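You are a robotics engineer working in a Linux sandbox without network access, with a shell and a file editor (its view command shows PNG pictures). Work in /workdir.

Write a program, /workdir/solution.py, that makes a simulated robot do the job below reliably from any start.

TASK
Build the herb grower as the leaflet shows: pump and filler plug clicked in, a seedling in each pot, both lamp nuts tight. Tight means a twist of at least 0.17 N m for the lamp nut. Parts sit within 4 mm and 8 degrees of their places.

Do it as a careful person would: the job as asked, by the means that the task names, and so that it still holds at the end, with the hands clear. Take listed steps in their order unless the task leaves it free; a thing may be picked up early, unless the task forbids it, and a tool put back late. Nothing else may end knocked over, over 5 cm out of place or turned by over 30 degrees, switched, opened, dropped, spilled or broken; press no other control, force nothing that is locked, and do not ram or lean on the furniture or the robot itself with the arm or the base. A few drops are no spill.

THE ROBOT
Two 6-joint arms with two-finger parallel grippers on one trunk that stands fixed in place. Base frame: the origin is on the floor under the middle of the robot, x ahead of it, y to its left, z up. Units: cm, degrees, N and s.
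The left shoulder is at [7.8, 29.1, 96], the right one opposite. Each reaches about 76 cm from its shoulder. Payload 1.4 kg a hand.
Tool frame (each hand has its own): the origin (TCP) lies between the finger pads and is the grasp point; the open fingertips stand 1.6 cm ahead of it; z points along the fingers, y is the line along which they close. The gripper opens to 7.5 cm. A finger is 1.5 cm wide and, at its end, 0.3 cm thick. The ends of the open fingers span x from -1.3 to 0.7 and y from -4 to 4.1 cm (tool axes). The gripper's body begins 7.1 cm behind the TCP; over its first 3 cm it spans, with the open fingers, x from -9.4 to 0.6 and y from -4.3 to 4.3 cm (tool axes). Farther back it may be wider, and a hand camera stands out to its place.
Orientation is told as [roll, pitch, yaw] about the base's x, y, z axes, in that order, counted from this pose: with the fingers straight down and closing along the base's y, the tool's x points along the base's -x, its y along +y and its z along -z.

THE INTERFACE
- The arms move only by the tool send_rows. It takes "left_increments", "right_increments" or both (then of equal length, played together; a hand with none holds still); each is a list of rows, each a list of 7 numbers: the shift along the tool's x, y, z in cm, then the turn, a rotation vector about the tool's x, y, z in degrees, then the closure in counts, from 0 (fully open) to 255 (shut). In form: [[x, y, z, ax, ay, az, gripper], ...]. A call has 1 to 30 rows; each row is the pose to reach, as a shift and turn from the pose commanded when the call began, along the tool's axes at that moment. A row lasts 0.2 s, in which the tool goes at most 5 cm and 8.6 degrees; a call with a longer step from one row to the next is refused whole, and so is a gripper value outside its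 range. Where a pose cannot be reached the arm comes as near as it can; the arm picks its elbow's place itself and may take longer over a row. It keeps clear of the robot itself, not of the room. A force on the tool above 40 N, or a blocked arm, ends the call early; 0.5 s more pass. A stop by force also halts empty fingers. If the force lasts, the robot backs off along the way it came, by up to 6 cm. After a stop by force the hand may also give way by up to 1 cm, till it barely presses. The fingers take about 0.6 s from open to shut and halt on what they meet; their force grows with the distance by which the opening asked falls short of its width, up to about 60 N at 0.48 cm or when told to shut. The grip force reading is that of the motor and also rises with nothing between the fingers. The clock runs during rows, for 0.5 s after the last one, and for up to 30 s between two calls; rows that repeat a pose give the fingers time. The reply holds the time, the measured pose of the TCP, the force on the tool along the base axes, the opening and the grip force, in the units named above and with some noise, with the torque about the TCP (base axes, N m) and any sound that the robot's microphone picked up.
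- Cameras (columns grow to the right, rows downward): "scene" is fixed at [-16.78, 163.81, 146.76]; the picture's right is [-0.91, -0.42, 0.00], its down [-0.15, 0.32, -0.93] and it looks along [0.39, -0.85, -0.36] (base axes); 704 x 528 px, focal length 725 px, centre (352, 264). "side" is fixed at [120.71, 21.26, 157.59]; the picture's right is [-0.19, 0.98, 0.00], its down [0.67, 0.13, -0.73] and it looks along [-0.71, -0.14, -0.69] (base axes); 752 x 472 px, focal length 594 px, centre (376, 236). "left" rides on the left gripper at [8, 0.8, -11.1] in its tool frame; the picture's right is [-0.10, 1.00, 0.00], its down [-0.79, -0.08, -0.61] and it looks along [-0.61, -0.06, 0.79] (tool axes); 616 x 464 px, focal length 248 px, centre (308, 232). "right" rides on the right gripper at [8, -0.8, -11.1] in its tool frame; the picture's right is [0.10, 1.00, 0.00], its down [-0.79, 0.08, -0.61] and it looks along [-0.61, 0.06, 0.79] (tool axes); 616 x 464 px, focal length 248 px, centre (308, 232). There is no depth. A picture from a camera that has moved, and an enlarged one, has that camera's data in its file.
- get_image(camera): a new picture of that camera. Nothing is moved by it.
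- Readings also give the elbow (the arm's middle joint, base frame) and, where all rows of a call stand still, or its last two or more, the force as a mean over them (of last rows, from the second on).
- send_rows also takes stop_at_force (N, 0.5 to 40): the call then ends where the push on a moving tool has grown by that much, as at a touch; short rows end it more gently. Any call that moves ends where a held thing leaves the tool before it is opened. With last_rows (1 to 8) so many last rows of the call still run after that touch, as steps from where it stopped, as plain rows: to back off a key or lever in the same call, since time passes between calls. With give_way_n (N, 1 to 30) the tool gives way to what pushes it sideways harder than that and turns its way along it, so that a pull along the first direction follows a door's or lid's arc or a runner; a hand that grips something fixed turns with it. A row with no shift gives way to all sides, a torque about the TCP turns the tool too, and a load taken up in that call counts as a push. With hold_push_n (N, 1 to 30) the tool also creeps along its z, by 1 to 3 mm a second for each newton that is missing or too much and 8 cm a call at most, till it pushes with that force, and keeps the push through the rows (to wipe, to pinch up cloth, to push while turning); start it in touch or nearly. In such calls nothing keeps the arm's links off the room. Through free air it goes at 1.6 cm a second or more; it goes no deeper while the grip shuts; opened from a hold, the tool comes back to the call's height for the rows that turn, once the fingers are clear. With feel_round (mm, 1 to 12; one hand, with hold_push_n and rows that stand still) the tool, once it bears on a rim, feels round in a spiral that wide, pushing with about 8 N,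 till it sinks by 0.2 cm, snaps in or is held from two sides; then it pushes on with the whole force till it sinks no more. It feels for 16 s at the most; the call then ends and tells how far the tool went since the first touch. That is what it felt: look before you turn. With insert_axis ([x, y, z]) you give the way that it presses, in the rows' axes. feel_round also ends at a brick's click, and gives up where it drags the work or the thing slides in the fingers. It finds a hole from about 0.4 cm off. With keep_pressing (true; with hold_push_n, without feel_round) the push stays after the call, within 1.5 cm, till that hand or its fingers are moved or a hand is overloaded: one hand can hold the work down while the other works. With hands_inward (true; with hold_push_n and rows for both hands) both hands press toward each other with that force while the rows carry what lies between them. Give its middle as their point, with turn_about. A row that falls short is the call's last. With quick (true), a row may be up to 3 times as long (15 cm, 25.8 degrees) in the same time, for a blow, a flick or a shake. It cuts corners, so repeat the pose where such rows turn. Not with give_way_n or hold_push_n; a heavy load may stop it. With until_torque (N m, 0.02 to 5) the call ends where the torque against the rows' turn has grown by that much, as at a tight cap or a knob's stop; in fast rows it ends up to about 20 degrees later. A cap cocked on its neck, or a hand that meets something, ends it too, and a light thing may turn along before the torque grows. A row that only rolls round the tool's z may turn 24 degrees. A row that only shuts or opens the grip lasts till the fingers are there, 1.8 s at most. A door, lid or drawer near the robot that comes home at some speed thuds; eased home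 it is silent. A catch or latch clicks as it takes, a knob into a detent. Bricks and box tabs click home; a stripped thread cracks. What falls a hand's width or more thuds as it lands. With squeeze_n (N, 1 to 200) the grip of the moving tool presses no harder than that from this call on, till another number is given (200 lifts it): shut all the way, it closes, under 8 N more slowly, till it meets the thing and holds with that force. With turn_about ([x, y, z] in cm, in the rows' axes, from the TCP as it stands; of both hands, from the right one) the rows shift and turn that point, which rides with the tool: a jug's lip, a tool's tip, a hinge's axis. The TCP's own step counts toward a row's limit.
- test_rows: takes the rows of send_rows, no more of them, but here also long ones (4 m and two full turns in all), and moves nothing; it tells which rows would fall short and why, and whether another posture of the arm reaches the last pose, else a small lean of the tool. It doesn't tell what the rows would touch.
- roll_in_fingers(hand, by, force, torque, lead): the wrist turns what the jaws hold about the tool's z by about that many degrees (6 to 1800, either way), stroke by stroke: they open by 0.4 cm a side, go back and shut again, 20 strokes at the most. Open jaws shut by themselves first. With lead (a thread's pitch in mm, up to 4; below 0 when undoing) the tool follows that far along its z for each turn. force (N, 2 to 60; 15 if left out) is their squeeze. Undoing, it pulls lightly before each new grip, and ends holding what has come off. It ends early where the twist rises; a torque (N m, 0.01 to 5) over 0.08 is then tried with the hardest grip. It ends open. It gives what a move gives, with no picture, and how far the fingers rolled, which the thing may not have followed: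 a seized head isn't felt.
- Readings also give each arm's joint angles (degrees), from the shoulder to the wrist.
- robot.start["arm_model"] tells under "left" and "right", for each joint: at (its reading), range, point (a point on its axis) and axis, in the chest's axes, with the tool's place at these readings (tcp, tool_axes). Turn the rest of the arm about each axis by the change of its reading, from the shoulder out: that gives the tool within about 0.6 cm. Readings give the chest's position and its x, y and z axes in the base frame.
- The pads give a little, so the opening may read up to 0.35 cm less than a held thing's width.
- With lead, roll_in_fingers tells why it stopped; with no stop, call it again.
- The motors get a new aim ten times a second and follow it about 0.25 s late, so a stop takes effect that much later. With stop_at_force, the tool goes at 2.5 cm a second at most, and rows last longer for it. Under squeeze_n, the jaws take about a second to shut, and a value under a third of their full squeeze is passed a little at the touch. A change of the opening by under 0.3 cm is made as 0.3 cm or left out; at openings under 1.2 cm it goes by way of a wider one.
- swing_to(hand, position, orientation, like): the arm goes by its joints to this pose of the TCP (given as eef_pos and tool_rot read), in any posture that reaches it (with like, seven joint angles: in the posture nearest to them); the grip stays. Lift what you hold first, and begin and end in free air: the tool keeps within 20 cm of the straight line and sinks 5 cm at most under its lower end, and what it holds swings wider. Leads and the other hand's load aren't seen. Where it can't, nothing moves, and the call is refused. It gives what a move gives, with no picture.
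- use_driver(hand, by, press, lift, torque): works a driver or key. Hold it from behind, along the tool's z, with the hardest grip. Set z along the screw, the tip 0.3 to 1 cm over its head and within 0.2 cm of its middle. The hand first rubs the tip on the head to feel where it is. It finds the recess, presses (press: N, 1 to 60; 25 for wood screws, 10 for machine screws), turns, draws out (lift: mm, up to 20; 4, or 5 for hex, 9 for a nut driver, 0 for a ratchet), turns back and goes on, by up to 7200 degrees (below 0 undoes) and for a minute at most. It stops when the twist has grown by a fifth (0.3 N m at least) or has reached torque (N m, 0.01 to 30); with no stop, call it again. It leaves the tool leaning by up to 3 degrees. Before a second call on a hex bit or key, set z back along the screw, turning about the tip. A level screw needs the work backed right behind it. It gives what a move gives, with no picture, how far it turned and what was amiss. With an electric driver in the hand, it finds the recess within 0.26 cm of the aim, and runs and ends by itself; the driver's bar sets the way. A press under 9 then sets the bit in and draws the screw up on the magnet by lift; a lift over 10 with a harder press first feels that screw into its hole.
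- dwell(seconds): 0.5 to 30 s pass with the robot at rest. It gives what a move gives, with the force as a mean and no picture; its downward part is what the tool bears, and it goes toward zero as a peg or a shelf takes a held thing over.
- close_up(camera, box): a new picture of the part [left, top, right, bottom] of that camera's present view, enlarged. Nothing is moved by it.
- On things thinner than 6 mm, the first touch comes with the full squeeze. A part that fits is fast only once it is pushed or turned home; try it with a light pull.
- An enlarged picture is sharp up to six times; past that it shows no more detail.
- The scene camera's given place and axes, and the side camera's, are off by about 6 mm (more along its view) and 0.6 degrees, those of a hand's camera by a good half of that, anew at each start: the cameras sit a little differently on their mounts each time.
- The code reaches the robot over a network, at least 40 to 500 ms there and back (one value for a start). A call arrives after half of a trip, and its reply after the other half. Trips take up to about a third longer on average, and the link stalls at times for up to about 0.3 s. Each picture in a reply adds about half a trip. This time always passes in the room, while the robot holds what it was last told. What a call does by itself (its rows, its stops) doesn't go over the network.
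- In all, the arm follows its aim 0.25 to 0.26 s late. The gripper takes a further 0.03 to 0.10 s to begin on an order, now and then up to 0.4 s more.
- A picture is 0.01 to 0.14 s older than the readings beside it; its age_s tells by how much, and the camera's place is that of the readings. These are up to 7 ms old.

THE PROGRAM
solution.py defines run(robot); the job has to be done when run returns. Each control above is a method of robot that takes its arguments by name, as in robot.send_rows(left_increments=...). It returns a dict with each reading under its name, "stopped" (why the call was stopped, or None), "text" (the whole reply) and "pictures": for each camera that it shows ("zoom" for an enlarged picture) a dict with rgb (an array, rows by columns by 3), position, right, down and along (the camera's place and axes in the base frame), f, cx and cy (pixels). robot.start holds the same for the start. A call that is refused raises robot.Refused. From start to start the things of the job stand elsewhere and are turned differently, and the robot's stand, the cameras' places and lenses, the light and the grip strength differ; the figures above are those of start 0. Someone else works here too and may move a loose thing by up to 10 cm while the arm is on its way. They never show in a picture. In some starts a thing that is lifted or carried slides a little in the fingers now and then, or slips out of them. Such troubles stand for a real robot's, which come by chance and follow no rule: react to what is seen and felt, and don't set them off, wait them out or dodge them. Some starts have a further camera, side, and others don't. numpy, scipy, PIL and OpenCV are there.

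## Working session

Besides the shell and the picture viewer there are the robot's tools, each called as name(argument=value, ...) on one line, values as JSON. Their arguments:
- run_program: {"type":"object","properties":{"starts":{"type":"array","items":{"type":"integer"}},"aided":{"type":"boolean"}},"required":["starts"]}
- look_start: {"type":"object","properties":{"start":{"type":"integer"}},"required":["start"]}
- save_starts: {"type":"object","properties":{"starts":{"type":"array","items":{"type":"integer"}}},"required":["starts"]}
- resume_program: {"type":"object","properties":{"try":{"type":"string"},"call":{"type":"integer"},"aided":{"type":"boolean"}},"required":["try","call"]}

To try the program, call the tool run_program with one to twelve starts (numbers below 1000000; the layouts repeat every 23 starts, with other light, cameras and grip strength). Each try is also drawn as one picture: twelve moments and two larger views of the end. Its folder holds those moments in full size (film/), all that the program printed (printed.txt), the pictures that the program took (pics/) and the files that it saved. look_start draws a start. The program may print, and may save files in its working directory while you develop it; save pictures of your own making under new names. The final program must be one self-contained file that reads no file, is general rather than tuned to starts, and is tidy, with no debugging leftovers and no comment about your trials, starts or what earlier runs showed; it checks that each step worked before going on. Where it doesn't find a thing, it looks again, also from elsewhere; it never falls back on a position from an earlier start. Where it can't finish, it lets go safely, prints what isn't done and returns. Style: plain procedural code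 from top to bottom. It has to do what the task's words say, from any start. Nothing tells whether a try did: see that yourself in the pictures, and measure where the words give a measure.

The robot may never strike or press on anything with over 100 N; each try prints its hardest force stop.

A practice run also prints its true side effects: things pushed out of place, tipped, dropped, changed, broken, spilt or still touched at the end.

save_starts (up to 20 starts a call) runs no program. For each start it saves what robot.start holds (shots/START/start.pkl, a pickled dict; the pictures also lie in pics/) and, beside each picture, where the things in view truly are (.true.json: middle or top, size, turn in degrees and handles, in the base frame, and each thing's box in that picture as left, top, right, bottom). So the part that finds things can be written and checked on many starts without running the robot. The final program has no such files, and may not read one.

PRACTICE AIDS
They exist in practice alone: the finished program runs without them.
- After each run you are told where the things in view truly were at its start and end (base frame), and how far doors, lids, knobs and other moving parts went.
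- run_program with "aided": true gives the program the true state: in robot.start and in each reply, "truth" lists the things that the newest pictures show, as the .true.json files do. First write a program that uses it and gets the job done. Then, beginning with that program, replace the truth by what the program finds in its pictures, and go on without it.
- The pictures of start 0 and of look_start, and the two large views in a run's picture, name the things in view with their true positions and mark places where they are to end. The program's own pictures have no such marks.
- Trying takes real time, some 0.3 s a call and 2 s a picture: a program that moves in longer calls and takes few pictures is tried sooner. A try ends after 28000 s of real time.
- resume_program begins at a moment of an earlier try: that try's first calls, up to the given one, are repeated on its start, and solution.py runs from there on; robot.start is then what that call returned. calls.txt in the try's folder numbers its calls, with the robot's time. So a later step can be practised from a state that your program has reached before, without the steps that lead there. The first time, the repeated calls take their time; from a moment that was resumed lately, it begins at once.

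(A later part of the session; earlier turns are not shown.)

View /workdir/tmp/m.png

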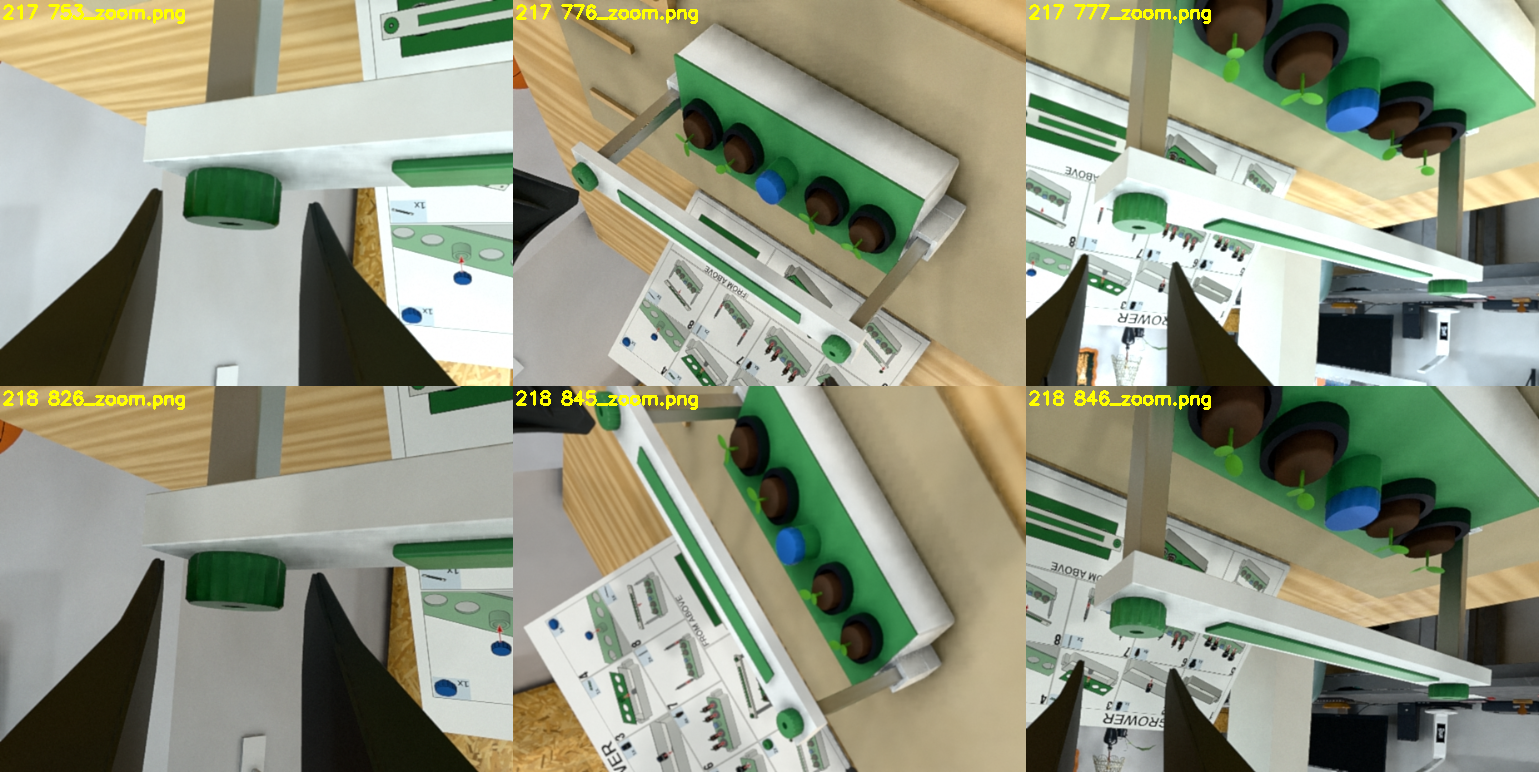

